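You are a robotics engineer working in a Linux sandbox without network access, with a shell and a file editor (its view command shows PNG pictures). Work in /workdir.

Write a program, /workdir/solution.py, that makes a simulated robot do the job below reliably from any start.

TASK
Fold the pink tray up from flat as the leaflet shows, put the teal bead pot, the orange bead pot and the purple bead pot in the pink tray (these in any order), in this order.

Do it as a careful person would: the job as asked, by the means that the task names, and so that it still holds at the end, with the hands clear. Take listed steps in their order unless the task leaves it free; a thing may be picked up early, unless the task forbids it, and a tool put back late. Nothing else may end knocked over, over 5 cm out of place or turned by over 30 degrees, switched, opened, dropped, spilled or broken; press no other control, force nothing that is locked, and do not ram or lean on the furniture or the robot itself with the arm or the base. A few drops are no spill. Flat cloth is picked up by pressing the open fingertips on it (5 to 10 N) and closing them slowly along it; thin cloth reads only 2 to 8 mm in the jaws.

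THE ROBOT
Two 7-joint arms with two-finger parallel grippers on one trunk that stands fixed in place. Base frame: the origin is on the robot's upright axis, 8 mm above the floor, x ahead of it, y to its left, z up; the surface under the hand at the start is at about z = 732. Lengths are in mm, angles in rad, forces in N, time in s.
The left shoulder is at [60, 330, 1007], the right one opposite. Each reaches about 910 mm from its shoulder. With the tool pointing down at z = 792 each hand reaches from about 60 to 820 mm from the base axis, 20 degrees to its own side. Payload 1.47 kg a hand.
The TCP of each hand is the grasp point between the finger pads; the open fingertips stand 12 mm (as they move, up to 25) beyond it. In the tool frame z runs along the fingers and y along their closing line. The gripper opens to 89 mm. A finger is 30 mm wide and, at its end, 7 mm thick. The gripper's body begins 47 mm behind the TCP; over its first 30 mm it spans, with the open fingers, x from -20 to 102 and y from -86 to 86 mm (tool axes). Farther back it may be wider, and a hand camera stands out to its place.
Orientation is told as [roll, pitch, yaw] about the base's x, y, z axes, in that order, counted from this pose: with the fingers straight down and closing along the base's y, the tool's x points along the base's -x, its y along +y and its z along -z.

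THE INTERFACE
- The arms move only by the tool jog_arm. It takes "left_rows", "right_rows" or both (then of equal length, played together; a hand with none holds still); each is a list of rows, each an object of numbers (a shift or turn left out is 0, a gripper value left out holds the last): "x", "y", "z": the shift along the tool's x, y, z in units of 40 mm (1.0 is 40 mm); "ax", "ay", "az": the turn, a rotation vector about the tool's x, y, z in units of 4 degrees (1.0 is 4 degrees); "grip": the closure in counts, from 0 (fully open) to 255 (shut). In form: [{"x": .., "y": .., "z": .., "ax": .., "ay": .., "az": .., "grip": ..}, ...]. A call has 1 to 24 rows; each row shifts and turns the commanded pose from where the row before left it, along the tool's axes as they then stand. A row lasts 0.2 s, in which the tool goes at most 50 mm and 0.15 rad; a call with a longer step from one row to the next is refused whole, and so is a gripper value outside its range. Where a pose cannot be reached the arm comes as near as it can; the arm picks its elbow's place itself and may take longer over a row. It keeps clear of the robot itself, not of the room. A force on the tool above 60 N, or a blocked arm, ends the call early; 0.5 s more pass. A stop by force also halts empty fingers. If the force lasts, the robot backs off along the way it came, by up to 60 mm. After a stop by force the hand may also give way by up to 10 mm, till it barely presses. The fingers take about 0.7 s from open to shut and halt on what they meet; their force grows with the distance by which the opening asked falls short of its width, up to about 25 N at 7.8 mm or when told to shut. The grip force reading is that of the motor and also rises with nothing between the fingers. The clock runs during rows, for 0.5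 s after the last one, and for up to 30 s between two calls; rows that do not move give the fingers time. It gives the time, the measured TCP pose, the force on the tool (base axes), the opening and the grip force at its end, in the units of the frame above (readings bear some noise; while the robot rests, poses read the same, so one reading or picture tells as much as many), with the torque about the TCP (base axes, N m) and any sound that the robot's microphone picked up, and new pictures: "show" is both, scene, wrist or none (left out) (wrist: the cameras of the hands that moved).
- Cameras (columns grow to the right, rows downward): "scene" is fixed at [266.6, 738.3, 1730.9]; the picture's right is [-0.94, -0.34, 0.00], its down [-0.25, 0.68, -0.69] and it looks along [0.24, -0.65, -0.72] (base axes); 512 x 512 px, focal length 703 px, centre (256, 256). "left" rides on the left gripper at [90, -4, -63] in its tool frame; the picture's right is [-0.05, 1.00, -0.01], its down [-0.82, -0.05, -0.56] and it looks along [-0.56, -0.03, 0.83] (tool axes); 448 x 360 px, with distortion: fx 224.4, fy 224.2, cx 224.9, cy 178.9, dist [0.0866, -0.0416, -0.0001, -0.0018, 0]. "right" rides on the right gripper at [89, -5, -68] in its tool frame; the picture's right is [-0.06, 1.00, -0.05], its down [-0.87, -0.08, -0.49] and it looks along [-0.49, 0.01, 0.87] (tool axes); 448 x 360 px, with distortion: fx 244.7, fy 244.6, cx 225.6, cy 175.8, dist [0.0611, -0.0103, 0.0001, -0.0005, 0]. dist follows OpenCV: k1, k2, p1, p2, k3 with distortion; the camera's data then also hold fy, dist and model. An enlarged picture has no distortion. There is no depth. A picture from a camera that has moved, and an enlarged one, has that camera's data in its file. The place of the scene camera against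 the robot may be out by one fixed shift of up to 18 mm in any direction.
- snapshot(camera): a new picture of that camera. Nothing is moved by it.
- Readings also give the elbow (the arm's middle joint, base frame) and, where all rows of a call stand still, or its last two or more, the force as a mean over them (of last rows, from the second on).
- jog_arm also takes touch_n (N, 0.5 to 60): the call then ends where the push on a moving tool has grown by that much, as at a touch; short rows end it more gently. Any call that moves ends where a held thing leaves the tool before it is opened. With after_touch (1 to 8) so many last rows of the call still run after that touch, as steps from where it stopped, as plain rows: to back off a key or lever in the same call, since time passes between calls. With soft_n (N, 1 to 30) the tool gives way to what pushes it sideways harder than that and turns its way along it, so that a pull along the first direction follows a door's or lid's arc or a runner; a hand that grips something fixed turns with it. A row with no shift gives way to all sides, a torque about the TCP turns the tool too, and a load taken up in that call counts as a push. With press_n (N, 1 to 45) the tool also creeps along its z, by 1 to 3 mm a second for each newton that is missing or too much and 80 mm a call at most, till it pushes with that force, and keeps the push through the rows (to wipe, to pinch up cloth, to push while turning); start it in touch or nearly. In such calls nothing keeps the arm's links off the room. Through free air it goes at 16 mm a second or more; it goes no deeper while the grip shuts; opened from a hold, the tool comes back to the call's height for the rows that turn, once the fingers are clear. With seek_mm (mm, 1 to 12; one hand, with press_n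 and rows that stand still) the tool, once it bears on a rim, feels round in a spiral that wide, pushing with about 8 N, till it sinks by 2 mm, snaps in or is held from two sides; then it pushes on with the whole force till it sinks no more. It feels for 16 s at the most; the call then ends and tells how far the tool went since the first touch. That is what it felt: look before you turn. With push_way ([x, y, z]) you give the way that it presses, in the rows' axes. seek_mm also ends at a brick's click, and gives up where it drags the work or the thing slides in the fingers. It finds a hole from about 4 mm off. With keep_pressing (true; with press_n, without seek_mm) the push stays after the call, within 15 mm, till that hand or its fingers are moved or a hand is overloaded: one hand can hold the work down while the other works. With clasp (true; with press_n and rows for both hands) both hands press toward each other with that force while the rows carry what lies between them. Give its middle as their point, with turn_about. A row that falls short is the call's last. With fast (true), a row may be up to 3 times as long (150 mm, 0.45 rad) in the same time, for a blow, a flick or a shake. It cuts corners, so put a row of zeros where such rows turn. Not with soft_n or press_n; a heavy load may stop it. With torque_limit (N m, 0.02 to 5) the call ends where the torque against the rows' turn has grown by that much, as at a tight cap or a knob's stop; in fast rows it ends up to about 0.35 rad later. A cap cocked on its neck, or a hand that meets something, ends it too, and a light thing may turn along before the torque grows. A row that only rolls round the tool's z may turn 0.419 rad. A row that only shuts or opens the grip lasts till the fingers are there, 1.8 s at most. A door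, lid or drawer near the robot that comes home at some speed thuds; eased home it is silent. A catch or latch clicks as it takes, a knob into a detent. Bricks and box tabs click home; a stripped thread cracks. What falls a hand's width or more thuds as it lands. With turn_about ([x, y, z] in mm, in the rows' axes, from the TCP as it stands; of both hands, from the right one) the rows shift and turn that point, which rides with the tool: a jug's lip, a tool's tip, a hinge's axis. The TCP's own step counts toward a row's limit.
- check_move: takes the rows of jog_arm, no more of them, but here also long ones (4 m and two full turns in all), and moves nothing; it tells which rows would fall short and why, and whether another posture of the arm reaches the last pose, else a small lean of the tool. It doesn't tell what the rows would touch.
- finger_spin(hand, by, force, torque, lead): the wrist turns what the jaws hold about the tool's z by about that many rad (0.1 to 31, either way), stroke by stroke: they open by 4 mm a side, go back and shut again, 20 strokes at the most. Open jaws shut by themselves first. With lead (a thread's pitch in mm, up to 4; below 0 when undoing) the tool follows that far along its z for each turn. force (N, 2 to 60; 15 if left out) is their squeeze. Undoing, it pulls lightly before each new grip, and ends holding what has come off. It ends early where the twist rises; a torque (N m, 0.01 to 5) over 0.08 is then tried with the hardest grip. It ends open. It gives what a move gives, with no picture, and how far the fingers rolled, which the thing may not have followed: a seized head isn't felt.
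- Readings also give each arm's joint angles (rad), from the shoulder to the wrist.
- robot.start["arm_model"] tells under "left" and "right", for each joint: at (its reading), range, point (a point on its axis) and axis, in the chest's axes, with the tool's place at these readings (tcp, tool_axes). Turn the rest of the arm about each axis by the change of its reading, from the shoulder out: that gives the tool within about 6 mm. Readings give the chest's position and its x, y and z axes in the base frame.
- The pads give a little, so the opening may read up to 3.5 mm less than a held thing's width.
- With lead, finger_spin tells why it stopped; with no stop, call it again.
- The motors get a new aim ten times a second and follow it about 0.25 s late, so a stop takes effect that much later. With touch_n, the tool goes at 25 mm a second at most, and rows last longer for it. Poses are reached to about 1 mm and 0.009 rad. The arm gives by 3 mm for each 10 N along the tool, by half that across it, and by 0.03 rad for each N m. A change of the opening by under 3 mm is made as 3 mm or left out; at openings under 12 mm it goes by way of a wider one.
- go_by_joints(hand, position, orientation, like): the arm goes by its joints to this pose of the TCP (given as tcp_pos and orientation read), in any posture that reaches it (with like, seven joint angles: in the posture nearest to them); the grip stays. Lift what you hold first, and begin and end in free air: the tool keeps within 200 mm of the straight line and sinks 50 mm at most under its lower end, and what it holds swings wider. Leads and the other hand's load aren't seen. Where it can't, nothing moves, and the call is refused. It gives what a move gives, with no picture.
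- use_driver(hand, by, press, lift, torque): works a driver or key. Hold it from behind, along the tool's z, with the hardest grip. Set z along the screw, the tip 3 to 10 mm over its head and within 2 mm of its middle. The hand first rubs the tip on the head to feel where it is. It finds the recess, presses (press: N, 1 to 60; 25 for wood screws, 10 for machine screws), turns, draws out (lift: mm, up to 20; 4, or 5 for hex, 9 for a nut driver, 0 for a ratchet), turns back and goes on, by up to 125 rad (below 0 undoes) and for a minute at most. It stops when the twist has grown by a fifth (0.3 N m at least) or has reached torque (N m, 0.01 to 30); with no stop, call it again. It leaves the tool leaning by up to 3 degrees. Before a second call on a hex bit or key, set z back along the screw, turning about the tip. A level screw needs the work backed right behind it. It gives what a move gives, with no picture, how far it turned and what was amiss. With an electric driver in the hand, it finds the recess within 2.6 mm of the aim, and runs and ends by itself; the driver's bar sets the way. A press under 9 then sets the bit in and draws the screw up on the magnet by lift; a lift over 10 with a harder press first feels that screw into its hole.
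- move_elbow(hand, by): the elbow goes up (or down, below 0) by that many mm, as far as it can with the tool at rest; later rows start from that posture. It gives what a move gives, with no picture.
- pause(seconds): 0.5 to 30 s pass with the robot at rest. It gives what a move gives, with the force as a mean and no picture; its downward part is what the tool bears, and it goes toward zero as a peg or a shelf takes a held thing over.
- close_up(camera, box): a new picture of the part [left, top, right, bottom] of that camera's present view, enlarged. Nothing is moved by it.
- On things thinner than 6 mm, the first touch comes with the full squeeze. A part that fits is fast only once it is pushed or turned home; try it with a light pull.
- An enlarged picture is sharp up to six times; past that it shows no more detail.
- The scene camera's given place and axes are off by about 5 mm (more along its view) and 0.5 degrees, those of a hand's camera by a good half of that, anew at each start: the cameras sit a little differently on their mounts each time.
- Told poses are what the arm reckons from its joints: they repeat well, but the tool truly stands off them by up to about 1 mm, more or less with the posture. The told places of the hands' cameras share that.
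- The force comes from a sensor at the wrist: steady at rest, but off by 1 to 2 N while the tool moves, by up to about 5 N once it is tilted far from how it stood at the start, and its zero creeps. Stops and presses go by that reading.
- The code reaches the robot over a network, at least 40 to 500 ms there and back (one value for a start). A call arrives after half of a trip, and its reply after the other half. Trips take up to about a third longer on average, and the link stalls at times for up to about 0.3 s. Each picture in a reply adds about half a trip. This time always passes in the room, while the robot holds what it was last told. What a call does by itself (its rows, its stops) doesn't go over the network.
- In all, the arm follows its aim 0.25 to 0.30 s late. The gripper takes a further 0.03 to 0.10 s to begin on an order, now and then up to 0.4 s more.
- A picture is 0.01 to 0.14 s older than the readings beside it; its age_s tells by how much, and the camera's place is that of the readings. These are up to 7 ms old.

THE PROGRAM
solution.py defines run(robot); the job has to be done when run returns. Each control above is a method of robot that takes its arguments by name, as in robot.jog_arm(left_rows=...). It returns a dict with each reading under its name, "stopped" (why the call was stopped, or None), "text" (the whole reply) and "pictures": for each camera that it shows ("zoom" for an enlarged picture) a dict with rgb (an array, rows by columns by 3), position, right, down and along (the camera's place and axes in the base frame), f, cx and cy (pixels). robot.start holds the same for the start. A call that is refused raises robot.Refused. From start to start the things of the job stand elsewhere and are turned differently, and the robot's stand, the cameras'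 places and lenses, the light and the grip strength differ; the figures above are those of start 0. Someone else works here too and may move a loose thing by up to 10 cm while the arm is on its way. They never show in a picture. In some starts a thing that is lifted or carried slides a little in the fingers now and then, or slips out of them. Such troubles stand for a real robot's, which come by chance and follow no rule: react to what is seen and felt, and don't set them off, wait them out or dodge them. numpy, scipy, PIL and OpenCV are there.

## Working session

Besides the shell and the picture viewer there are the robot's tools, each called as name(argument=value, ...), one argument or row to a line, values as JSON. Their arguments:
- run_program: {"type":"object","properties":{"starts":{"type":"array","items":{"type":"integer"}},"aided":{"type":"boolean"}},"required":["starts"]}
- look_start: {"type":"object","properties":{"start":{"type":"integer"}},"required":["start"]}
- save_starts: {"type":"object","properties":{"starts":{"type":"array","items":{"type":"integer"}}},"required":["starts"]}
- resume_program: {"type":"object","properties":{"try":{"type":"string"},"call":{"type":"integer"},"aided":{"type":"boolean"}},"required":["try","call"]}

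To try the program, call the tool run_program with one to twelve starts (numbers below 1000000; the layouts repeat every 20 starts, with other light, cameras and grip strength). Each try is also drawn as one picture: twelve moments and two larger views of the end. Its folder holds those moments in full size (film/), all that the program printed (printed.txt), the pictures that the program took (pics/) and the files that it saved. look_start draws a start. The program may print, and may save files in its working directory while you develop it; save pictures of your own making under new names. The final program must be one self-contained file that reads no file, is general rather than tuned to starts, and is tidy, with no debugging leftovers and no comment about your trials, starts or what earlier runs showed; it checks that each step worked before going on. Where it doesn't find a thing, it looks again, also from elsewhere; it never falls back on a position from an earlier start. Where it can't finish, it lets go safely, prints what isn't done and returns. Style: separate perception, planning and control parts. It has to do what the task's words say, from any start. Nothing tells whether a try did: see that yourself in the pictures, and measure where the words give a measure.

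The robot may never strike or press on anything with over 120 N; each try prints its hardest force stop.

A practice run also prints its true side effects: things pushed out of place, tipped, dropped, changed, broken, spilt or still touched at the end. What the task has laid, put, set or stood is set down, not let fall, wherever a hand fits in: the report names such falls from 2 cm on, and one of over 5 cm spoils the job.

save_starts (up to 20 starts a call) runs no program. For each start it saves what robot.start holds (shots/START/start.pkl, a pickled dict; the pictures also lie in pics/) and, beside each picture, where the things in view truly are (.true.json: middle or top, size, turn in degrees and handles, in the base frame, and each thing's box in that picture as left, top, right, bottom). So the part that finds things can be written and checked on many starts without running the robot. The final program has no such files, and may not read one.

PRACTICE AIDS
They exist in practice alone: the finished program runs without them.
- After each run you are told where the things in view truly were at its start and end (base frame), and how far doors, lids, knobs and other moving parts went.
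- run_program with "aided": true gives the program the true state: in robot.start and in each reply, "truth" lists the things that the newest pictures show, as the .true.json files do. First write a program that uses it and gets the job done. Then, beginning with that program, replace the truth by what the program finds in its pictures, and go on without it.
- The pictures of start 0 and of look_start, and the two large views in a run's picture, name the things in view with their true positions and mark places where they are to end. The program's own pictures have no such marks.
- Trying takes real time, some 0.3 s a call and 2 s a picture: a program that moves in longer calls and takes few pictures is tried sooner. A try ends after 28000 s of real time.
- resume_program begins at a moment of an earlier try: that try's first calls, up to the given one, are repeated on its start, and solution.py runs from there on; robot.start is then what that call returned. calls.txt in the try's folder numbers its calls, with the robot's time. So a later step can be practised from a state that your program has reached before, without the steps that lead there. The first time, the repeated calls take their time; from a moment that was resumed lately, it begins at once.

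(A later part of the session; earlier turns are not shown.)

```bash
cd /workdir && cat src/g_job.py
```

```text
class Job:
    """The steps of the job, each of which checks that it worked."""
    TABLE_GUESS = 735.0              # only starts the search; the table's height is then felt
    HOLD_ANGLE = 86.0

    def __init__(self, robot):
        self.arms = Arms(robot)
        self.tray = self.table = self.board = self.views = None
        self.holds = {}              # the grip of each hand that holds a long wall
        self.lids = {}               # where the pots that are still to be packed were last seen
        self.packed = {}             # where the others stand, in the tray's frame
        self.taken_at = None         # where the right hand took the pot that it is carrying

    # ---- looking ----

    def travel(self, goals):
        self.arms.travel(goals, self.tray.frame.z + 150)

    def observe(self, hands, creases=()):
        """Updates the tray from what these hands see; if need be they look again from higher up."""
        for height in (None, 200, 280):
            if height:
                self.travel({hand: lookout(self.tray.frame, hand, height) for hand in hands})
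            self.views = [self.arms.view(hand) for hand in hands]
            tray = track_tray(self.tray, self.views, creases)
            if tray:
                self.tray = tray
                return
        raise Failure('the tray is not to be seen')

    def look(self, hands, creases=()):
        self.travel({hand: lookout(self.tray.frame, hand) for hand in hands})
        self.observe(hands, creases)

    def approach(self, poses_for):
        """Brings the hands to their poses at the tray, following it if it is moved meanwhile."""
        for tolerance in (8, 8, 10, 14, 20, 30):
            frame = self.tray.frame
            goals = poses_for(frame)
            self.travel(goals)
            self.observe(list(goals))
            if frame.gap(self.tray.frame) < tolerance:
                self.travel(poses_for(self.tray.frame))
                return self.tray.frame
        raise Failure('the tray does not stay in one place')

    def expect(self, angles):
        self.tray = self.tray.changed(angles)

    def feel_level(self, hand, pose, depth, force=3.0):
        """Lowers the hand from the pose onto what is under it, and tells how far down that was."""
        self.arms.move({hand: [pose]}, step=15)
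        if not self.arms.lower(hand, depth, force):
            raise Failure(f'the {NAME[hand]} hand felt nothing under it')
        return pose.p[2] - self.arms.pose(hand).p[2]

    def find_work(self):
        """Finds the blank and feels the table's height through it."""
        self.arms.go_home()
        for shift in ((0, 0, 0), (100, 60, -40), (-80, -60, 0)):
            self.arms.move({hand: [HOME[hand]._replace(p=HOME[hand].p + shift)] for hand in HANDS})
            self.tray = find_blank([self.arms.view(hand) for hand in HANDS], self.TABLE_GUESS)
            if self.tray:
                break
        else:
            raise Failure('the flat tray is not to be seen')
        frame = self.approach(lambda frame: {LEFT: base_pose(frame, 130)})
        drop = self.feel_level(LEFT, base_pose(frame, 25), 56)
        self.tray = self.tray.changed(frame=frame._replace(z=frame.z + 25 - drop - CARD))
        self.survey()

    def survey(self):
        """Calibrates the cameras on the blank, and maps the table round it."""
        for _ in range(4):
            views = []
            for swing in (90, 35, -20):
                self.travel(survey_poses(self.tray.frame, swing))
                views += [self.arms.view(hand) for hand in HANDS]
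            self.tray = track_tray(self.tray, views[-2:]) or self.tray
            blank = calibrate(self.tray, views, list(self.arms.mounts.values()))
            if blank:
                break
        else:
            raise Failure('the flat tray could not be measured')
        self.tray = blank
        self.table = TableMap(self.tray, views)
        self.board = find_board(self.table, views, self.tray.frame.z)

    # ---- making room ----

    def slide_blank(self, plan):
        """Slides the blank by two opposite notches; plan gives their diagonal and the way from a frame."""
        def hover(frame):
            diagonal = plan(frame)[0]
            return {hand: notch_pose(frame, hand, diagonal, 70, 5) for hand in HANDS}

        start = self.approach(hover)
        diagonal, frames = plan(start)
        level = {hand: 6 - self.feel_level(hand, notch_pose(start, hand, diagonal, 6, 5), 14) - 1 for hand in HANDS}
        way = [start] + [Frame(*values) for leg in zip([start] + frames, frames) for values in np.linspace(*leg, 9)[1:]]
        self.arms.move({hand: [notch_pose(frame, hand, diagonal, level[hand]) for frame in way]
                        for hand in HANDS}, step=8)
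        self.arms.move({hand: [notch_pose(way[-1], hand, diagonal, level[hand] + lift, 5) for lift in (0, 8, 60)]
                        for hand in HANDS})
        self.tray = self.tray.changed(frame=way[-1])
        self.look(HANDS)

    def sight_board(self):
        views = self.views_round(self.board.middle, wide=True)
        self.board = find_board(self.table, views, self.tray.frame.z) or self.board

    def free_blank(self):
        """Draws the blank out from under the board, and pushes the board back if it came along."""
        def plan(frame):
            clear = pull_from_under(self.board, frame) or frame
            return plan_slide(self.table, frame, clear)[0], [clear]

        home = board_end(self.board, self.tray.frame)
        self.slide_blank(plan)
        for _ in range(3):
            self.travel({LEFT: watch_pose(self.tray.frame)})
            self.sight_board()
            end = board_end(self.board, self.tray.frame)
            if home.from_base(end.origin)[0] > -8:
                return
            self.travel({LEFT: base_pose(self.tray.frame, 60), RIGHT: board_pusher(end, 12, 70)})
            self.feel_level(LEFT, base_pose(self.tray.frame, 8), 16)
            self.arms.press(LEFT, 12)
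            self.arms.move({RIGHT: [board_pusher(end, 12, 5)]}, step=15)
            self.arms.move({RIGHT: [board_pusher(home, 0, 5), board_pusher(home, 6, 5)]}, step=5)
            self.arms.ease_off(LEFT)
            self.look(HANDS)
        raise Failure('the board could not be pushed back to its place')

    def place_blank(self):
        """Brings the blank to where there is room to fold it."""
        goal = choose_workplace(self.table, self.tray.frame)
        for _ in range(6):
            if pull_from_under(self.board, self.tray.frame):
                self.free_blank()
            elif self.tray.frame.gap(goal) > 14:
                self.slide_blank(lambda frame: plan_slide(self.table, frame, goal))
            else:
                return
        raise Failure('the flat tray could not be slid to a free place')

    # ---- long walls ----

    def turn_page(self):
        """Creases the far wall a little, which leaves the near wall in the air."""
        start = self.tray.frame
        peel = Peel(self.approach(lambda frame: {LEFT: Peel(frame).pin(50), RIGHT: Peel(frame).first(50, -8)}))
        if start.gap(peel.frame) > 14:
            return
        self.feel_level(LEFT, peel.pin(9), 16)
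        self.arms.press(LEFT, 4)
        level = 6 - self.feel_level(RIGHT, peel.first(6, -8), 14)
        peel = Peel(peel.frame._replace(z=peel.frame.z + level))
        self.arms.move({RIGHT: peel.butt()}, step=2)
        self.arms.move({RIGHT: peel.walk()}, step=2)
        self.arms.press(LEFT, 15)
        self.arms.move({RIGHT: peel.turn()}, step=12)
        self.tray = self.tray.changed({'page': 30, ('wall', FAR): 0}, self.tray.frame.shifted(Peel.SHOVE, 0))
        self.travel({RIGHT: lookout(self.tray.frame, RIGHT, 200)})
        self.observe([RIGHT], ['page'])

    def grip_wall(self, hand, grip, path):
        """Follows the path onto the hand's wall and shuts on it; tells whether card is in the jaws."""
        self.travel({hand: path[0]})
        self.arms.move({hand: path[1:]}, step=12)
        if 0.8 < self.arms.grip(hand, 0) < 5:
            self.holds[hand] = grip
            return True
        self.arms.grip(hand, path[0].width)
        self.arms.move({hand: path[::-1]})
        return False

    def let_go(self, hand):
        if self.holds.pop(hand, None):
            self.arms.grip(hand, 34)
            self.arms.reach({hand: [backed(self.arms.aim[hand], 60)]}, step=20)
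            self.expect({('wall', hand): 72})
            self.travel({hand: lookout(self.tray.frame, hand)})

    def still_holds(self, hand):
        if self.arms.width(hand) < 0.8:
            self.let_go(hand)
        return hand in self.holds

    def crease_wall(self, hand, start, top):
        grip = self.holds[hand]
        self.arms.move({hand: grip.swing(start, top)})
        self.arms.move({hand: grip.swing(top, self.HOLD_ANGLE)})
        self.expect({('wall', hand): self.HOLD_ANGLE})

    def take_wall(self, hand, tilt):
        """Takes the tray by this hand's wall; then the other hand lets go. Gives the wall's angle."""
        def grip(frame):
            return WallGrip(frame, hand, tilt, 90 * hand)

        def path(frame):
            return grip(frame).approach(self.tray['wall', hand], steepness, 30)

        steepness = 60 if hand == LEFT else 80
        for _ in range(3):
            self.look([hand], LONG_CREASES)
            frame = self.tray.frame if self.holds else self.approach(lambda frame: {hand: path(frame)[0]})
            if self.grip_wall(hand, grip(frame), path(frame)):
                self.expect({('wall', hand): max(self.tray['wall', hand], steepness)})
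                self.let_go(-hand)
                return self.tray['wall', hand]
        raise Failure(f'the {NAME[hand]} hand could not grip a long wall')

    def start_long_creases(self):
        """Bends both long walls up a little, and tells whether the right hand then holds the near one."""
        self.place_blank()
        self.turn_page()
        page, grip = self.tray['page'], WallGrip(self.tray.frame, RIGHT, 0, 90)
        gripped = page > 18 and self.grip_wall(RIGHT, grip, grip.approach(page, 50, 44, page))
        self.arms.ease_off(LEFT)
        self.travel({LEFT: lookout(self.tray.frame, LEFT)})
        self.expect({'page': 0, ('wall', FAR): page})
        if gripped:
            self.arms.move({RIGHT: [grip.at(90 - 40 * share, page=page * share) for share in (0.66, 0.33, 0)]}, step=10)
            self.tray = self.tray.changed(frame=draw_back(self.table, self.tray.frame))
            grip.frame = self.tray.frame
            self.arms.move({RIGHT: [grip.at(90)]}, step=8)
            self.crease_wall(RIGHT, 90, 105)
        return self.still_holds(RIGHT)

    def fold_long_walls(self):
        if not any(self.start_long_creases() for _ in range(5)):
            raise Failure('the edge of the flat tray could not be lifted')
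        slack = [LEFT, RIGHT]
        for top in (136, 141, 144):
            for hand in slack:
                self.crease_wall(hand, self.take_wall(hand, 22), top)
            self.let_go(slack[-1])
            self.look(HANDS, LONG_CREASES)
            slack = [hand for hand in (LEFT, RIGHT) if self.tray['wall', hand] < 62]
            if not slack:
                return
        raise Failure('a long wall does not stay up')

    # ---- ears and ends ----

    def hold(self, hand):
        if not self.still_holds(hand):
            angle = self.take_wall(hand, 6)
            self.arms.move({hand: self.holds[hand].swing(angle, self.HOLD_ANGLE)})
            self.expect({('wall', hand): self.HOLD_ANGLE})

    def fold_ears(self, end):
        ears = [('ear', wall, end) for wall in WALLS]
        for _ in range(4):
            self.hold(-end)
            self.look([end], [('wall', end), *ears])
            open_ears = [ear for ear in ears if self.tray[ear] < 40]
            if not open_ears:
                return
            for ear in open_ears:
                path = ear_path(self.tray, *ear[1:], 158)
                self.arms.move({end: [raised(path[0], 50)]})
                self.arms.move({end: path + path[:-9:-1] + [raised(path[-8], 50)]}, step=15)
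                self.expect({ear: 83})
        raise Failure(f'an ear at the {NAME[end]} end does not stay folded')

    def raise_end(self, end):
        for _ in range(4):
            self.hold(-end)
            self.look([end], [('outer', end)])
            if self.tray['outer', end] > 28:
                return
            fold, grip = EndFold(self.tray.frame, end), self.holds[-end]
            self.travel({end: fold.reach_under()[0]})
            tipping = [grip.tipped(self.HOLD_ANGLE, pitch) for pitch in fold.PITCHES]
            self.arms.move({-end: tipping})
            self.arms.move({end: fold.reach_under()[1:]}, step=8)
            self.arms.move({-end: tipping[::-1], end: fold.prop()}, step=4)
            self.arms.move({end: fold.stand_up()}, step=8)
            self.expect({('outer', end): 42})
        raise Failure(f'the {NAME[end]} end could not be raised')

    def square_walls(self):
        """The left hand draws the far wall up by its ear, and then holds the tray down by both left ears.

        The walls stay a little short of upright, or the ends would not pass between them.
        """
        for _ in range(3):
            self.hold(RIGHT)
            self.look([LEFT], LONG_CREASES)
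            frame, angles = self.tray.frame, np.linspace(self.tray['wall', FAR], self.HOLD_ANGLE, 6)
            self.travel({LEFT: ear_clamp(frame, angles[0], 45)})
            level = 8 - self.feel_level(LEFT, ear_clamp(frame, angles[0], 8), 16, 2)
            self.arms.move({LEFT: [ear_clamp(frame, angle, level - 1.5) for angle in angles]}, step=2)
            self.arms.move({LEFT: [ear_clamp(frame, angles[-1], level - 3.5)]}, step=1)
            self.let_go(RIGHT)
            self.expect(dict.fromkeys(LONG_CREASES, self.HOLD_ANGLE))
            self.observe([RIGHT], LONG_CREASES)
            if min(self.tray[crease] for crease in LONG_CREASES) > 78:
                return
            self.arms.ease_off(LEFT)
        raise Failure('the long walls could not be held square')

    def bend_rim(self, end, fold):
        """Bends the end's top creases. While the left hand only rests on the ears, it bears down for the push."""
        if end == RIGHT:
            light, firm = self.arms.load(LEFT), bear_down(self.tray.frame, self.arms.aim[LEFT])
            self.arms.move({LEFT: firm}, step=2)
            self.arms.move({end: fold.push_rim()}, step=4)
            self.arms.move({LEFT: firm[::-1]}, step=3)
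            self.arms.relieve(LEFT, light)
        else:
            self.arms.move({end: fold.push_rim()}, step=4)
        self.arms.move({end: fold.press_rim()}, step=4)

    def roll_down(self, end, path):
        """Rolls the inner wall down; a finger that wedges on it goes half the way back and starts anew."""
        for _ in range(4):
            self.arms.reach({end: path}, step=4)
            if self.arms.width(end) < path[-1].width + 8:
                return
            path = path[-6:]
        raise Failure(f'the inner wall of the {NAME[end]} end does not go down')

    def squeeze_end(self, end, fold):
        """Squeezes the rolled end's tabs over their slots, and drags them in by sliding the pads down."""
        self.arms.move({end: [fold.astride(5.7, 12, 0)]}, step=2)
        for width in (3.5, 0, 0):
            self.arms.grip(end, 18)
            self.arms.move({end: [fold.astride(7, 8, 18)]}, step=3)
            self.arms.move({end: [fold.astride(inset, 8, width) for inset in (6, 4.5, 3, 3)]})
            if self.arms.grip(end, width) < 7.5:
                break
        self.arms.move({end: [fold.astride(3, -2, width)]}, step=2)
        self.arms.grip(end, 18)

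    def roll_end(self, end, sprung):
        """Rolls the end over its ears and squeezes it shut; gives how far it then stands out."""
        if not sprung:
            self.expect({('outer', end): 35, ('roll', end): 0})
            self.look([end], [('outer', end)])
        fold = EndFold(self.tray.frame, end)
        path = fold.gather() if sprung else fold.push_upright(self.tray['outer', end])
        self.travel({end: path[0]})
        self.arms.move({end: path[1:]}, step=9)
        if not sprung:
            self.bend_rim(end, fold)
        self.roll_down(end, fold.roll()[2:] if sprung else fold.roll())
        self.squeeze_end(end, fold)
        self.arms.grip(end, OPEN)
        self.expect({('outer', end): 90, ('roll', end): 90, **{('ear', wall, end): 90 for wall in WALLS}})
        self.arms.move({end: [fold.astride(RIM, 75, width) for width in (OPEN, 0, 0, 0)]}, step=20)
        return find_overhang(self.arms.view(end), self.tray.frame, end)

    def press_tabs_home(self, end):
        """Presses on the top of the end, ever harder, and tells whether both tabs clicked."""
        self.feel_level(end, EndFold(self.tray.frame, end).astride(RIM, 56, 0), 14)
        for force in (6, 9, 12, 15, 19, 24, 30, 37, 45):
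            self.arms.press(end, force)
            if self.arms.clicks >= 2:
                break
        self.arms.ease_off(end)
        return self.arms.clicks >= 2

    def close_end(self, end):
        overhang, self.arms.clicks = FLAP, 0
        for _ in range(4):
            overhang = self.roll_end(end, sprung=overhang < 55)
            if overhang < 10 and self.press_tabs_home(end):
                return
        raise Failure(f'the tabs of the {NAME[end]} end do not click home')

    def close_ends(self):
        self.square_walls()
        self.close_end(RIGHT)
        fold = EndFold(self.tray.frame, RIGHT)
        self.arms.move({RIGHT: [fold.astride(RIM / 2, height, 30) for height in (85, 15)]}, step=10)
        if self.arms.grip(RIGHT, 0) < 4:
            raise Failure('the right hand could not grip the locked end')
        self.arms.ease_off(LEFT)
        self.close_end(LEFT)
        nearer, grip = filling_place(self.tray.frame), self.arms.aim[RIGHT]
        self.arms.move({RIGHT: [grip._replace(p=grip.p + nearer.origin - self.tray.frame.origin)]}, step=8)
        self.tray = self.tray.changed(frame=nearer)
        self.arms.grip(RIGHT, 45)
        self.check_ends()

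    def check_ends(self):
        self.look(HANDS, [('outer', end) for end in HANDS])
        if min(self.tray['outer', end] for end in HANDS) < 80:
            raise Failure('an end sprang open again')

    # ---- pots ----

    def views_from(self, poses):
        views = []
        for pose in poses:
            self.travel({RIGHT: pose})
            views.append(self.arms.view(RIGHT))
        return views

    def views_round(self, spot, wide):
        return self.views_from(pot_lookouts(vec(*spot[:2], self.tray.frame.z + BOARD + POT_HEIGHT), wide))

    def sight_pots(self, colours, near, reach, views=None):
        """Notes the lids of those pots that are within reach of near."""
        table_z, views = self.tray.frame.z, views or self.views_round(near, wide=reach > 150)
        for colour in colours:
            lid = find_lid(colour, views, near, reach, (table_z + 30, table_z + 54))
            if lid is None:
                self.lids.pop(colour, None)
            else:
                self.lids[colour] = lid

    def search_pots(self):
        """Looks over the table till it is known where each pot is."""
        for near in pot_search_places(self.board, self.tray.frame):
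            missing = [colour for colour in COLOURS if colour not in {**self.lids, **self.packed}]
            if missing:
                self.sight_pots(missing, near, 260)

    def standing_pots(self):
        return [*self.lids.values(), *map(self.tray.frame.to_base, self.packed.values())]

    def pick_pot(self, colour):
        """Takes the pot from above, and tells whether it is in the jaws."""
        self.sight_pots([colour], self.lids[colour], 130)
        for _ in range(3):
            if colour not in self.lids:
                return False
            lid = self.lids.pop(colour)
            heading = pot_heading(lid, self.standing_pots(), self.tray.frame)
            self.arms.move({RIGHT: [pot_pose(lid, heading, height, 68) for height in (45, 20)]})
            seen = find_lid(colour, [self.arms.view(RIGHT)], lid, 130, (lid[2], lid[2]))
            if seen is not None and np.linalg.norm(seen - lid) < 5:
                break
            self.sight_pots([colour], lid, 130)
        else:
            return False
        blocked = self.arms.lower(RIGHT, 44, 6)
        return not blocked and self.arms.grip(RIGHT, 0) > POT_RADIUS

    def holds_pot(self):
        return self.arms.width(RIGHT) > POT_RADIUS

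    def set_pot_down(self, colour):
        """Carries the pot to a free place in the tray and stands it there, unless it slips out on the way."""
        blocked = []
        for _ in range(5):
            frame, start = self.tray.frame, self.arms.aim[RIGHT]._replace(width=None)
            lid = free_place(frame, self.standing_pots() + blocked)
            above = pot_pose(lid, 90 + frame.yaw, 40)
            self.arms.move({RIGHT: [raised(start, above.p[2] - start.p[2]), above]}, step=25)
            seen = track_tray(self.tray, [self.arms.view(hand) for hand in HANDS])
            if seen and frame.gap(seen.frame) > 12:
                self.tray = seen
                continue
            landed = self.holds_pot() and self.arms.lower(RIGHT, 72)
            if not self.holds_pot():
                return
            if landed and above.p[2] - self.arms.pose(RIGHT).p[2] > 40:
                self.arms.grip(RIGHT, self.arms.width(RIGHT) + 16)
                self.packed[colour] = frame.from_base(lid)
                return
            blocked.append(lid)
        raise Failure(f'the {colour} pot does not come down on the floor of the tray')

    def shift_pot(self, path):
        """Takes a pot at the path's first pose, and puts it down under the last."""
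        self.travel({RIGHT: raised(path[0], 55)._replace(width=64)})
        if not self.arms.lower(RIGHT, 55, 6) and self.arms.grip(RIGHT, 0) > POT_RADIUS:
            self.arms.reach({RIGHT: path[1:]}, step=15)
            if self.holds_pot():
                self.arms.lower(RIGHT, 70)
            self.arms.grip(RIGHT, 64)
        self.arms.reach({RIGHT: [raised(self.arms.aim[RIGHT], 70)]}, step=15)

    def examine_pot(self, colour):
        """How the pot stands or lies, seen from high up and then from close by; None if it isn't found."""
        def sight(near, height, reach):
            spot = vec(*near[:2], self.tray.frame.z)
            return find_pot(colour, self.views_from(pot_circuit(spot, height)), self.table, self.board, spot, reach)

        for along in (-180, -340, 0):
            glimpse = sight(self.tray.frame.to_base((0, along, 0)), 280, 300)
            pot = glimpse and sight(glimpse.middle, 125, 70)
            if pot:
                return pot
        return None

    def stand_pot(self, colour):
        """Looks for a pot that got away, and stands it on its foot if it has fallen over."""
        frame = self.tray.frame
        berth = righting_place(self.table, frame)
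        for _ in range(9):
            pot = self.examine_pot(colour)
            if not pot or pot.axis[2] > 0.5:
                return
            ready = np.linalg.norm((pot.middle - berth)[:2]) < 25 and abs(bearing_of(pot.axis)) < 25
            self.shift_pot(tipping_path(pot) if ready else laying_path(pot, berth, self.standing_pots(), frame))
        raise Failure(f'the {colour} pot fell over and could not be stood up again')

    def check_pots(self):
        """Looks into the tray; a pot that is not seen standing in it counts as unpacked again."""
        self.check_ends()
        self.sight_pots(COLOURS, self.tray.frame.origin, 150, self.views)
        inside = [colour for colour, lid in self.lids.items() if in_tray(self.tray.frame, lid)]
        self.packed = {colour: self.tray.frame.from_base(self.lids.pop(colour)) for colour in inside}

    def pack_pot(self, colour):
        if self.pick_pot(colour):
            self.taken_at = self.arms.pose(RIGHT)
            self.set_pot_down(colour)
            self.taken_at = None
        self.lids.pop(colour, None)
        self.arms.reach({RIGHT: [raised(self.arms.aim[RIGHT], 70)]}, step=20)

    def pack_pots(self):
        missing = COLOURS
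        for _ in range(9):
            self.travel({LEFT: watch_pose(self.tray.frame)})
            self.search_pots()
            colour = max(self.lids, key=lambda colour: self.lids[colour][1], default=missing[0])
            if colour in self.lids:
                self.pack_pot(colour)
            if colour not in self.packed:
                self.stand_pot(colour)
            if len(self.packed) == len(COLOURS):
                self.check_pots()
            missing = [colour for colour in COLOURS if colour not in self.packed]
            if not missing:
                return
        raise Failure('not standing in the tray: ' + ', '.join(f'the {colour} pot' for colour in missing))

    # ---- the whole job ----

    def steps(self):
        return [('find the flat tray', self.find_work),
                ('fold up the long walls', self.fold_long_walls),
                ('fold in the left ears', lambda: self.fold_ears(LEFT)),
                ('fold in the right ears', lambda: self.fold_ears(RIGHT)),
                ('raise the right end', lambda: self.raise_end(RIGHT)),
                ('raise the left end', lambda: self.raise_end(LEFT)),
                ('roll the ends over and lock them', self.close_ends),
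                ('put the pots in', self.pack_pots)]

    def withdraw(self):
        """Puts back a pot that is still held, lets go of the card, and lifts both hands away."""
        self.arms.aim = {hand: self.arms.pose(hand) for hand in HANDS}
        if self.taken_at and self.holds_pot():
            self.travel({RIGHT: raised(self.taken_at, 45)})
            self.arms.lower(RIGHT, 55)
        for hand in HANDS:
            self.arms.grip(hand, min(self.arms.width(hand) + 25, OPEN))
        self.arms.reach({hand: [backed(self.arms.aim[hand], 50)] for hand in HANDS})


def run(robot):
    job = Job(robot)
    steps = job.steps()
    try:
        while steps:
            steps[0][1]()
            steps.pop(0)
        print('The tray is folded and the three pots are in it.')
    except (Failure, robot.Refused) as problem:
        print(f'Stopped: {problem}. Not done: ' + '; '.join(name for name, _ in steps) + '.')
        with suppress(Failure, robot.Refused):
            job.withdraw()
```

```bash
cd /workdir && cat src/a_base.py src/d_plan.py
```

```text
"""Folds the pink roll-end tray from its flat blank and packs the three bead pots into it.

The file has four parts: shared geometry, perception, planning and control.
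Lengths are in mm, angles in degrees and forces in N. The tray's frame has its origin on the
table under the middle of the base, x across the tray (away from the robot) and y along it.
"""
import re
from collections import namedtuple
from contextlib import suppress
from itertools import product

import cv2
import numpy as np
from scipy import ndimage
from scipy.optimize import minimize
from scipy.spatial.transform import Rotation
from scipy.stats import theilslopes

# ======================================================================================
# Geometry
# ======================================================================================

LEFT, RIGHT = 1, -1                  # a hand, and the end of the tray on that hand's side
FAR, NEAR = 1, -1                    # the tray's long walls
HANDS = (RIGHT, LEFT)
WALLS = (NEAR, FAR)
LONG_CREASES = [('wall', wall) for wall in WALLS]
NAME = {LEFT: 'left', RIGHT: 'right'}

CARD = 1.5                           # thickness of the card
WALL_X, END_Y, EAR_Y = 58.5, 96.0, 93.5      # where the creases round the base lie
WALL, RIM, INNER = 46.0, 5.0, 44.0   # long and outer walls, top of an end, inner wall
FLAP = WALL + RIM + INNER            # an end flap when it is straight
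EAR = [(0, 1.5), (48, 1.5), (54, 6), (54, 29), (30, 42.5), (0, 44.5)]     # an ear's outline

BOARD = 12.0                         # thickness of the board under the pots
POT_HEIGHT, POT_RADIUS = 35.0, 22.0
POT_SPACING = 54.0                   # from pot to pot in the tray
COLOURS = ('teal', 'orange', 'purple')

SHOULDER = np.array([60.0, 330.0, 1007.0])   # the left one; the right is its mirror image
OPEN = 88.9                          # widest opening of a gripper
FINGER_HALF = 15.0                   # half the width of a finger

Pose = namedtuple('Pose', 'p R width', defaults=[None])


def vec(*values):
    return np.array(values, float)


def sin(angle):
    return np.sin(np.radians(angle))


def cos(angle):
    return np.cos(np.radians(angle))


def rot_x(angle):
    return np.array([[1, 0, 0], [0, cos(angle), -sin(angle)], [0, sin(angle), cos(angle)]])


def rot_y(angle):
    return np.array([[cos(angle), 0, sin(angle)], [0, 1, 0], [-sin(angle), 0, cos(angle)]])


def rot_z(angle):
    return np.array([[cos(angle), -sin(angle), 0], [sin(angle), cos(angle), 0], [0, 0, 1]])


def bearing_of(way):
    return np.degrees(np.arctan2(way[1], way[0]))


def wrap(angle, period=360.0):
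    return (angle + period / 2) % period - period / 2


class Frame(namedtuple('Frame', 'x y z yaw')):
    """An upright frame in the robot's base frame."""

    @property
    def origin(self):
        return vec(self.x, self.y, self.z)

    def to_base(self, points):
        return np.asarray(points, float) @ rot_z(self.yaw).T + self.origin

    def from_base(self, points):
        return (np.asarray(points, float) - self.origin) @ rot_z(self.yaw)

    def shifted(self, x, y):
        return Frame(*self.to_base((x, y, 0)), self.yaw)

    def turned(self, angle):
        return self._replace(yaw=self.yaw + angle)

    def gap(self, other):
        """How far the ends of the tray would lie apart in the two frames."""
        turn = np.radians(wrap(self.yaw - other.yaw, 180))
        return np.hypot(self.x - other.x, self.y - other.y) + END_Y * abs(turn)


class Failure(Exception):
    """A step did not work."""



# ======================================================================================
# Planning: poses and paths of the hands
# ======================================================================================

def upright(heading):
    """The tool's axes with the fingers straight down and the camera standing out toward heading."""
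    return rot_z(heading) @ rot_x(180)


def heading_of(pose):
    return bearing_of(pose.R[:, 0])


def fingertips(width=0.0):
    """The point between the fingertips, in the tool's axes."""
    return vec(0, 0, np.interp(width, [0, 18.6, 44, 68, OPEN], [24.7, 25.3, 23.9, 19.7, 12.5]))


def place(frame, point, axes, width=None, tool_point=None):
    """The pose that puts a point of the tool, by default the fingertips, on a point of the frame."""
    axes = rot_z(frame.yaw) @ axes
    tool_point = fingertips(width or 0) if tool_point is None else tool_point
    return Pose(frame.to_base(point) - axes @ tool_point, axes, width)


def raised(pose, by):
    return pose._replace(p=pose.p + vec(0, 0, by))


def backed(pose, by):
    return pose._replace(p=pose.p - by * pose.R[:, 2])


def close(pose, other, distance):
    return np.linalg.norm(pose.p - other.p) < distance and np.allclose(pose.R, other.R, atol=0.12)


class Segment:
    """A straight move of a hand, in which its camera never swings past its own shoulder."""

    def __init__(self, hand, start, end):
        self.start, self.end = start, end
        self.headings = [wrap(heading_of(pose) + 35 * hand) - 35 * hand for pose in (start, end)]
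        self.lean, last_lean = (pose.R @ upright(heading).T for pose, heading in zip((start, end), self.headings))
        self.turn = Rotation.from_matrix(last_lean @ self.lean.T).as_rotvec()

    def rows_needed(self, step):
        turn = abs(self.headings[1] - self.headings[0]) + np.degrees(np.linalg.norm(self.turn))
        return int(np.ceil(max(np.linalg.norm(self.end.p - self.start.p) / step, turn / min(step / 2, 7.5), 1)))

    def at(self, share):
        heading = self.headings[0] + share * (self.headings[1] - self.headings[0])
        axes = Rotation.from_rotvec(share * self.turn).as_matrix() @ self.lean @ upright(heading)
        return Pose(self.start.p + share * (self.end.p - self.start.p), axes, self.end.width)


HOME = {RIGHT: Pose(vec(450, -230, 1120), upright(-90), OPEN), LEFT: Pose(vec(470, 300, 1120), upright(90), OPEN)}


def posture(hand, pose):
    """Rough joint angles for a pose, with the elbow up and the wrist unwound.

    With the hand near its shoulder the elbow leans straight back, not out toward the room's walls.
    """
    wrist = pose.p - 250 * pose.R[:, 2] - SHOULDER * (1, hand, 1)
    bearing = bearing_of(wrist)
    stretched, folded = vec(-hand * bearing - 10, 15, 10, 115), vec(-5, -25, 5 - hand * bearing, 150)
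    arm = stretched + np.interp(np.hypot(*wrist[:2]), (350, 400), (1, 0)) * (folded - stretched)
    return np.radians([*arm, 0, 55, hand * wrap(heading_of(pose) - bearing)])


class ArmModel:
    """The chain of an arm's joints."""

    def __init__(self, start, hand):
        model = start['arm_model'][NAME[hand]]
        self.rest, self.points, self.axes, self.tcp = (np.array(model[key]) for key in ('at', 'point', 'axis', 'tcp'))
        self.tool_axes, self.chest = np.transpose(model['tool_axes']), vec(*start['chest position'])

    def forward(self, angles):
        """The tool's pose, and how it shifts and turns with each joint."""
        turn, shift, points, axes = np.eye(3), self.chest, [], []
        for point, axis, angle in zip(self.points, self.axes, angles - self.rest):
            points.append(turn @ point + shift)
            axes.append(turn @ axis)
            turn = turn @ Rotation.from_rotvec(angle * axis).as_matrix()
            shift = points[-1] - turn @ point
        tool = Pose(turn @ self.tcp + shift, turn @ self.tool_axes)
        return tool, np.cross(axes, tool.p - points).T, np.transpose(axes)

    def refine(self, angles, goal):
        """The joint angles near these that reach the goal, with the upper arm's twist kept."""
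        for _ in range(20):
            tool, shifts, turns = self.forward(angles)
            error = np.r_[(goal.p - tool.p) / 300, Rotation.from_matrix(goal.R @ tool.R.T).as_rotvec()]
            slope = np.vstack([shifts / 300, turns]) * (1, 1, 0, 1, 1, 1, 1)
            step = slope.T @ np.linalg.solve(slope @ slope.T + 1e-3 * np.eye(6), error)
            angles = angles + step / max(1, np.abs(step).max() / 0.3)
        return angles


def survey_poses(frame, swing):
    """Both cameras over the blank; swing turns them from outward (90) through forward (0)."""
    x = min(frame.x - 30 + 110 * cos(swing), 590)
    return {hand: Pose(vec(x, frame.y + (150 + 20 * sin(swing)) * hand, frame.z + 250), upright(swing * hand), OPEN)
            for hand in HANDS}


def lookout(frame, hand, height=170):
    """Where a hand waits over its end of the tray, with the whole tray in view."""
    return place(frame, (0, 140 * hand, height), upright(90 * hand), OPEN)


def base_pose(frame, height):
    """The left hand's shut fingers over the blank's base."""
    return place(frame._replace(yaw=0), (0, 40, height), upright(90), 0)


def notch_pose(frame, hand, diagonal, height, slack=0.0):
    """Shut fingers in the notch between an ear and the end flap, on the blank's diagonal (1 or -1)."""
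    point = (hand * diagonal * (63 + slack), hand * (149 + slack), height)
    return place(frame, point, rot_x(6 * hand) @ upright(-90 * hand), 0, fingertips() + vec(FINGER_HALF, 0, 0))


class Peel:
    """The right hand walks its fingers under the near edge and turns the blank up like a page.

    The left hand meanwhile pins the far wall, whose crease is the page's spine.
    """
    Y, WIDTH, SPAN, SHOVE = -50.0, 50.0, 2 * WALL_X + WALL, 15.0
    FIRST, SECOND = vec(FINGER_HALF, -27, 23), vec(FINGER_HALF, 27, 23)      # leading corners of the fingers

    def __init__(self, frame):
        self.frame = frame

    def pin(self, height):
        return place(self.frame, (93, self.Y, height), rot_y(15) @ upright(90), 0)

    def first(self, lift, advance, roll=0.0, skew=0.0):
        point = (WALL_X - self.SPAN + advance, self.Y + 27, lift)
        return place(self.frame, point, rot_z(skew) @ rot_x(roll) @ upright(0), self.WIDTH, self.FIRST)

    def second(self, lift, advance, roll, skew, lean, depth=7.5):
        point = (WALL_X - np.sqrt(self.SPAN ** 2 - lift ** 2) + advance, self.Y - 27, lift)
        axes = rot_y(-lean) @ rot_z(skew) @ rot_x(roll) @ upright(0)
        return place(self.frame, point, axes, self.WIDTH, self.SECOND - vec(0, 0, depth))

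    def butt(self):
        """The first finger comes against the card's edge."""
        return [self.first(-0.7, advance, -0.5, -2.5) for advance in (-4, 3)]

    def walk(self):
        """The first finger drags the edge up; the second takes it over and leans under it.

        Friction carries the edge, so the hand keeps shoving the blank on under the pin.
        """
        drag = np.linspace((-0.7, 3, -0.5, -2.5), (9, 6.6, 8, -2.5), 7)[1:]
        hand_over = [(9, 7.3, 8, -1.2), (9, 8, 8, 0), (9, 8, 8, 1.2), (9, 8, 8, 2.5)]
        scoop = np.linspace((9, 10.4, 8, 2.5, 0), (38, self.SHOVE, 0, 2.5, 35), 9)[1:]
        return [self.first(*step) for step in (*drag, *hand_over)] + [self.second(*step) for step in scoop]

    def turn(self):
        """Up, back down, and out from under the edge."""
        steps = [(15, 0, 35, 7.5), (25, -2, 42, 9), (35, -2, 45, 14), (48, -2, 42, 18), (58, -2, 42, 18),
                 (72, -2, 42, 18), (55, -2, 42, 18), (35, -2, 42, 14), (28, -33, 35, 14)]
        return [self.second(self.SPAN * sin(angle), self.SHOVE + advance, 0, 0, lean, depth)
                for angle, advance, lean, depth in steps]


class WallGrip:
    """A hand's grip on its long wall: the left hand has the far wall, the right hand the near one."""
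    Y, DEPTH = 55.0, 24.0

    def __init__(self, frame, hand, tilt, heading):
        """The hand tilts toward its own end of the tray, in the plane of the wall."""
        self.frame, self.hand = frame, hand
        self.axes = rot_x(-tilt * hand) @ upright(heading)

    def at(self, angle, depth=DEPTH, width=None, page=0.0):
        """The fingertips that far from the crease, on a wall at that angle to the table."""
        swing = 2 * WALL_X * vec(1 - cos(page), 0, sin(page))
        crease = vec(self.hand * WALL_X, self.hand * self.Y, CARD / 2) + swing
        axes = rot_y(self.hand * (90 - angle)) @ self.axes
        return place(self.frame, crease, axes, width, fingertips() + vec(0, 0, depth))

    def approach(self, angle, steepness, width, page=0.0):
        """Onto the wall's top edge and on to the grip, with the hand no flatter than steepness."""
        grip = self.at(max(angle, steepness), width=width, page=page)
        on_edge = self.at(angle, WALL, page=page)
        on_edge = grip._replace(p=on_edge.p + (on_edge.R - grip.R) @ fingertips())
        return [backed(on_edge, 45), on_edge, grip]

    def swing(self, start, end):
        return [self.at(angle) for angle in np.linspace(start, end, int(abs(end - start) / 7) + 2)]

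    def tipped(self, angle, pitch):
        """The grip with the tray tipped up about the flap's tip at this hand's end, plus what the tray sags."""
        pose, pivot = self.at(angle), self.frame.to_base((0, self.hand * (END_Y + FLAP), 0))
        turn = rot_z(self.frame.yaw) @ rot_x(-self.hand * pitch) @ rot_z(-self.frame.yaw)
        return raised(Pose(pivot + turn @ (pose.p - pivot), turn @ pose.R), 1.2 * pitch)


def ear_path(tray, wall, end, sweep):
    """Shut fingers come down outside an ear and push it round by sweep."""
    crease = vec(wall * (WALL_X + 38 * cos(tray['wall', wall])), end * EAR_Y, 27)
    first, axes = max(tray['ear', wall, end], 0), rot_x(-10 * end) @ upright(90 * end)
    path = []
    for angle in [first - 20, *np.linspace(first, sweep, 16)]:
        along, outward = vec(-wall * sin(angle), end * cos(angle), 0), vec(wall * cos(angle), end * sin(angle), 0)
        standoff = np.abs(outward) @ vec(11, FINGER_HALF, 0) + CARD / 2
        path.append(place(tray.frame, crease + 28 * along + standoff * outward, axes, 0))
    return path


class EndFold:
    """The moves that fold an end. They are laid out in a section whose x points into the tray."""
    PITCHES = np.linspace(0, 9, 7)   # the tray is tipped up through these, so that a hand gets under the flap

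    def __init__(self, frame, end):
        self.section, self.end = frame.turned(-90 * end), end

    def _scoop(self, x, z, lean, pitch=0.0):
        """The leading corners of both fingers at a point, counted from the crease of the tipped tray."""
        crease = vec(-END_Y, 0, 0) + (2 * END_Y + FLAP) * vec(1 - cos(pitch), 0, sin(pitch))
        return place(self.section, crease + (x, 0, z), rot_y(-lean) @ upright(0), 50, vec(FINGER_HALF, 0, 23))

    def _behind_outer_wall(self, angle, lean, pitch=0.0):
        return self._scoop(-40 * cos(angle) - CARD / 2, 40 * sin(angle), lean, pitch)

    def reach_under(self):
        """Under the flap of the tipped tray, and in past the top creases, which may be the softer ones."""
        steps = ((-116, 55, 33), (-113, -12, 33), (-88, -12, 33), (-80, 5, 40), (-70, 21, 45), (-42, 1, 45))
        return [self._scoop(*step, self.PITCHES[-1]) for step in steps]

    def prop(self):
        """Bears the outer wall while the tray comes down again."""
        return [self._behind_outer_wall(40 - 4 * pitch, 45, pitch) for pitch in self.PITCHES[::-1]]

    def stand_up(self):
        """Pushes the outer wall upright, and comes away again."""
        steps = ((50, 42), (60, 38), (70, 34), (80, 30), (90, 30), (90, 30), (70, 34), (45, 42))
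        return [self._behind_outer_wall(*step) for step in steps] + [self._scoop(-95, 40, 33)]

    def _inner_finger(self, x, z, width, lean=0.0, depth=0.0):
        """The pad of the finger nearer the tray's middle at a point of the section."""
        pad = fingertips(width) + vec(0, self.end * width / 2, -depth)
        return place(self.section, (x, 0, z), rot_y(-lean) @ upright(90 * self.end), width, pad)

    def push_upright(self, rest):
        """Shut fingers come down outside the flap and carry its tip up from the angle of rest.

        They are already rising when they meet the tip, as a level push would buckle a low flap.
        """
        def under_tip(angle, depth, standoff=0.0):
            x = -END_Y - (FLAP + 4) * cos(angle) - 3 - 0.15 * depth - standoff
            return self._inner_finger(x, FLAP * sin(angle), 0, np.interp(angle, (35, 80), (20, 0)), depth)

        low = min(30, FLAP * sin(rest) - 8)
        outside = under_tip(rest, low, 17)
        carry = [under_tip(angle, np.interp(angle, (45, 90), (0.6 * low, 35)))
                 for angle in np.linspace(rest + 12, 90, 7)]
        return [raised(outside, 70), outside, under_tip(rest, low, 7), *carry]

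    def _over_rim(self, steps):
        return [self._inner_finger(x - END_Y, z + WALL + CARD / 2, width) for x, z, width in steps]

    def push_rim(self):
        """Pushes the flap over right beside its two creases; from farther out, only the softer one would bend."""
        return self._over_rim([(-3, 13, 0), (1, 11.5, 0), (4, 9, 0), (5.5, 6, 0), (6, 6, 20), (6, 6, 20), (8, 3, 20),
                               (9.5, 0, 20)])

    def press_rim(self):
        """Presses the flap down just inside the ears."""
        return self._over_rim([(9.5, -8, 20)] * 3 + [(10, 4, 20)])

    def gather(self):
        """The outer finger stands up an end that was rolled before and has sprung open."""
        steps = [(-46, 95, 84), (-46, 22, 84), (-16, 30, 84)] + [(-6, 43, width) for width in range(84, 41, -6)]
        return [self._inner_finger(x - END_Y + width, z, width) for x, z, width in steps]

    def roll(self):
        """One finger rolls the inner wall down over the ears while the other backs the outer wall."""
        path = []
        for angle in (165, 180, 195, 210, 220, 230, 240, 250, 260):
            distance = np.interp(angle, (180, 250), (31, 35))
            x = RIM - distance * cos(angle) - CARD / 2 * sin(angle)
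            z = WALL + distance * sin(angle) + CARD / 2 * (1 - cos(angle))
            path.append(self._inner_finger(x - END_Y, z, x + (8 if angle < 200 else 2)))
        return path

    def astride(self, inset, height, width):
        """The fingers on both sides of the end, their middle inset from its crease."""
        return place(self.section, (inset - END_Y, 0, height), upright(90 * self.end), width, fingertips())


def ear_clamp(frame, angle, lift):
    """The left fingertips over the top edges of the left ears, with the far wall at that angle.

    As the wall rises they also draw its ear in, which would else press the end flap down.
    """
    inset, height = 18.0, 43.3
    x, z = WALL_X + height * cos(angle) - inset * sin(angle), CARD / 2 + height * sin(angle) + inset * cos(angle)
    half_width = WALL_X - inset
    return place(frame, (x - half_width, EAR_Y + 0.25 * (90 - angle), z + lift), upright(90), 2 * half_width)


def bear_down(frame, clamp):
    """From the light hold on the left ears to a firm one, though not so hard that the fingers splay.

    The ears are drawn in first, or they would press the end flap down.
    """
    return [clamp._replace(p=clamp.p + rot_z(frame.yaw) @ vec(0, -draw, -depth))
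            for draw, depth in ((0, 0), (3, 1), (3, 7.5))]
```

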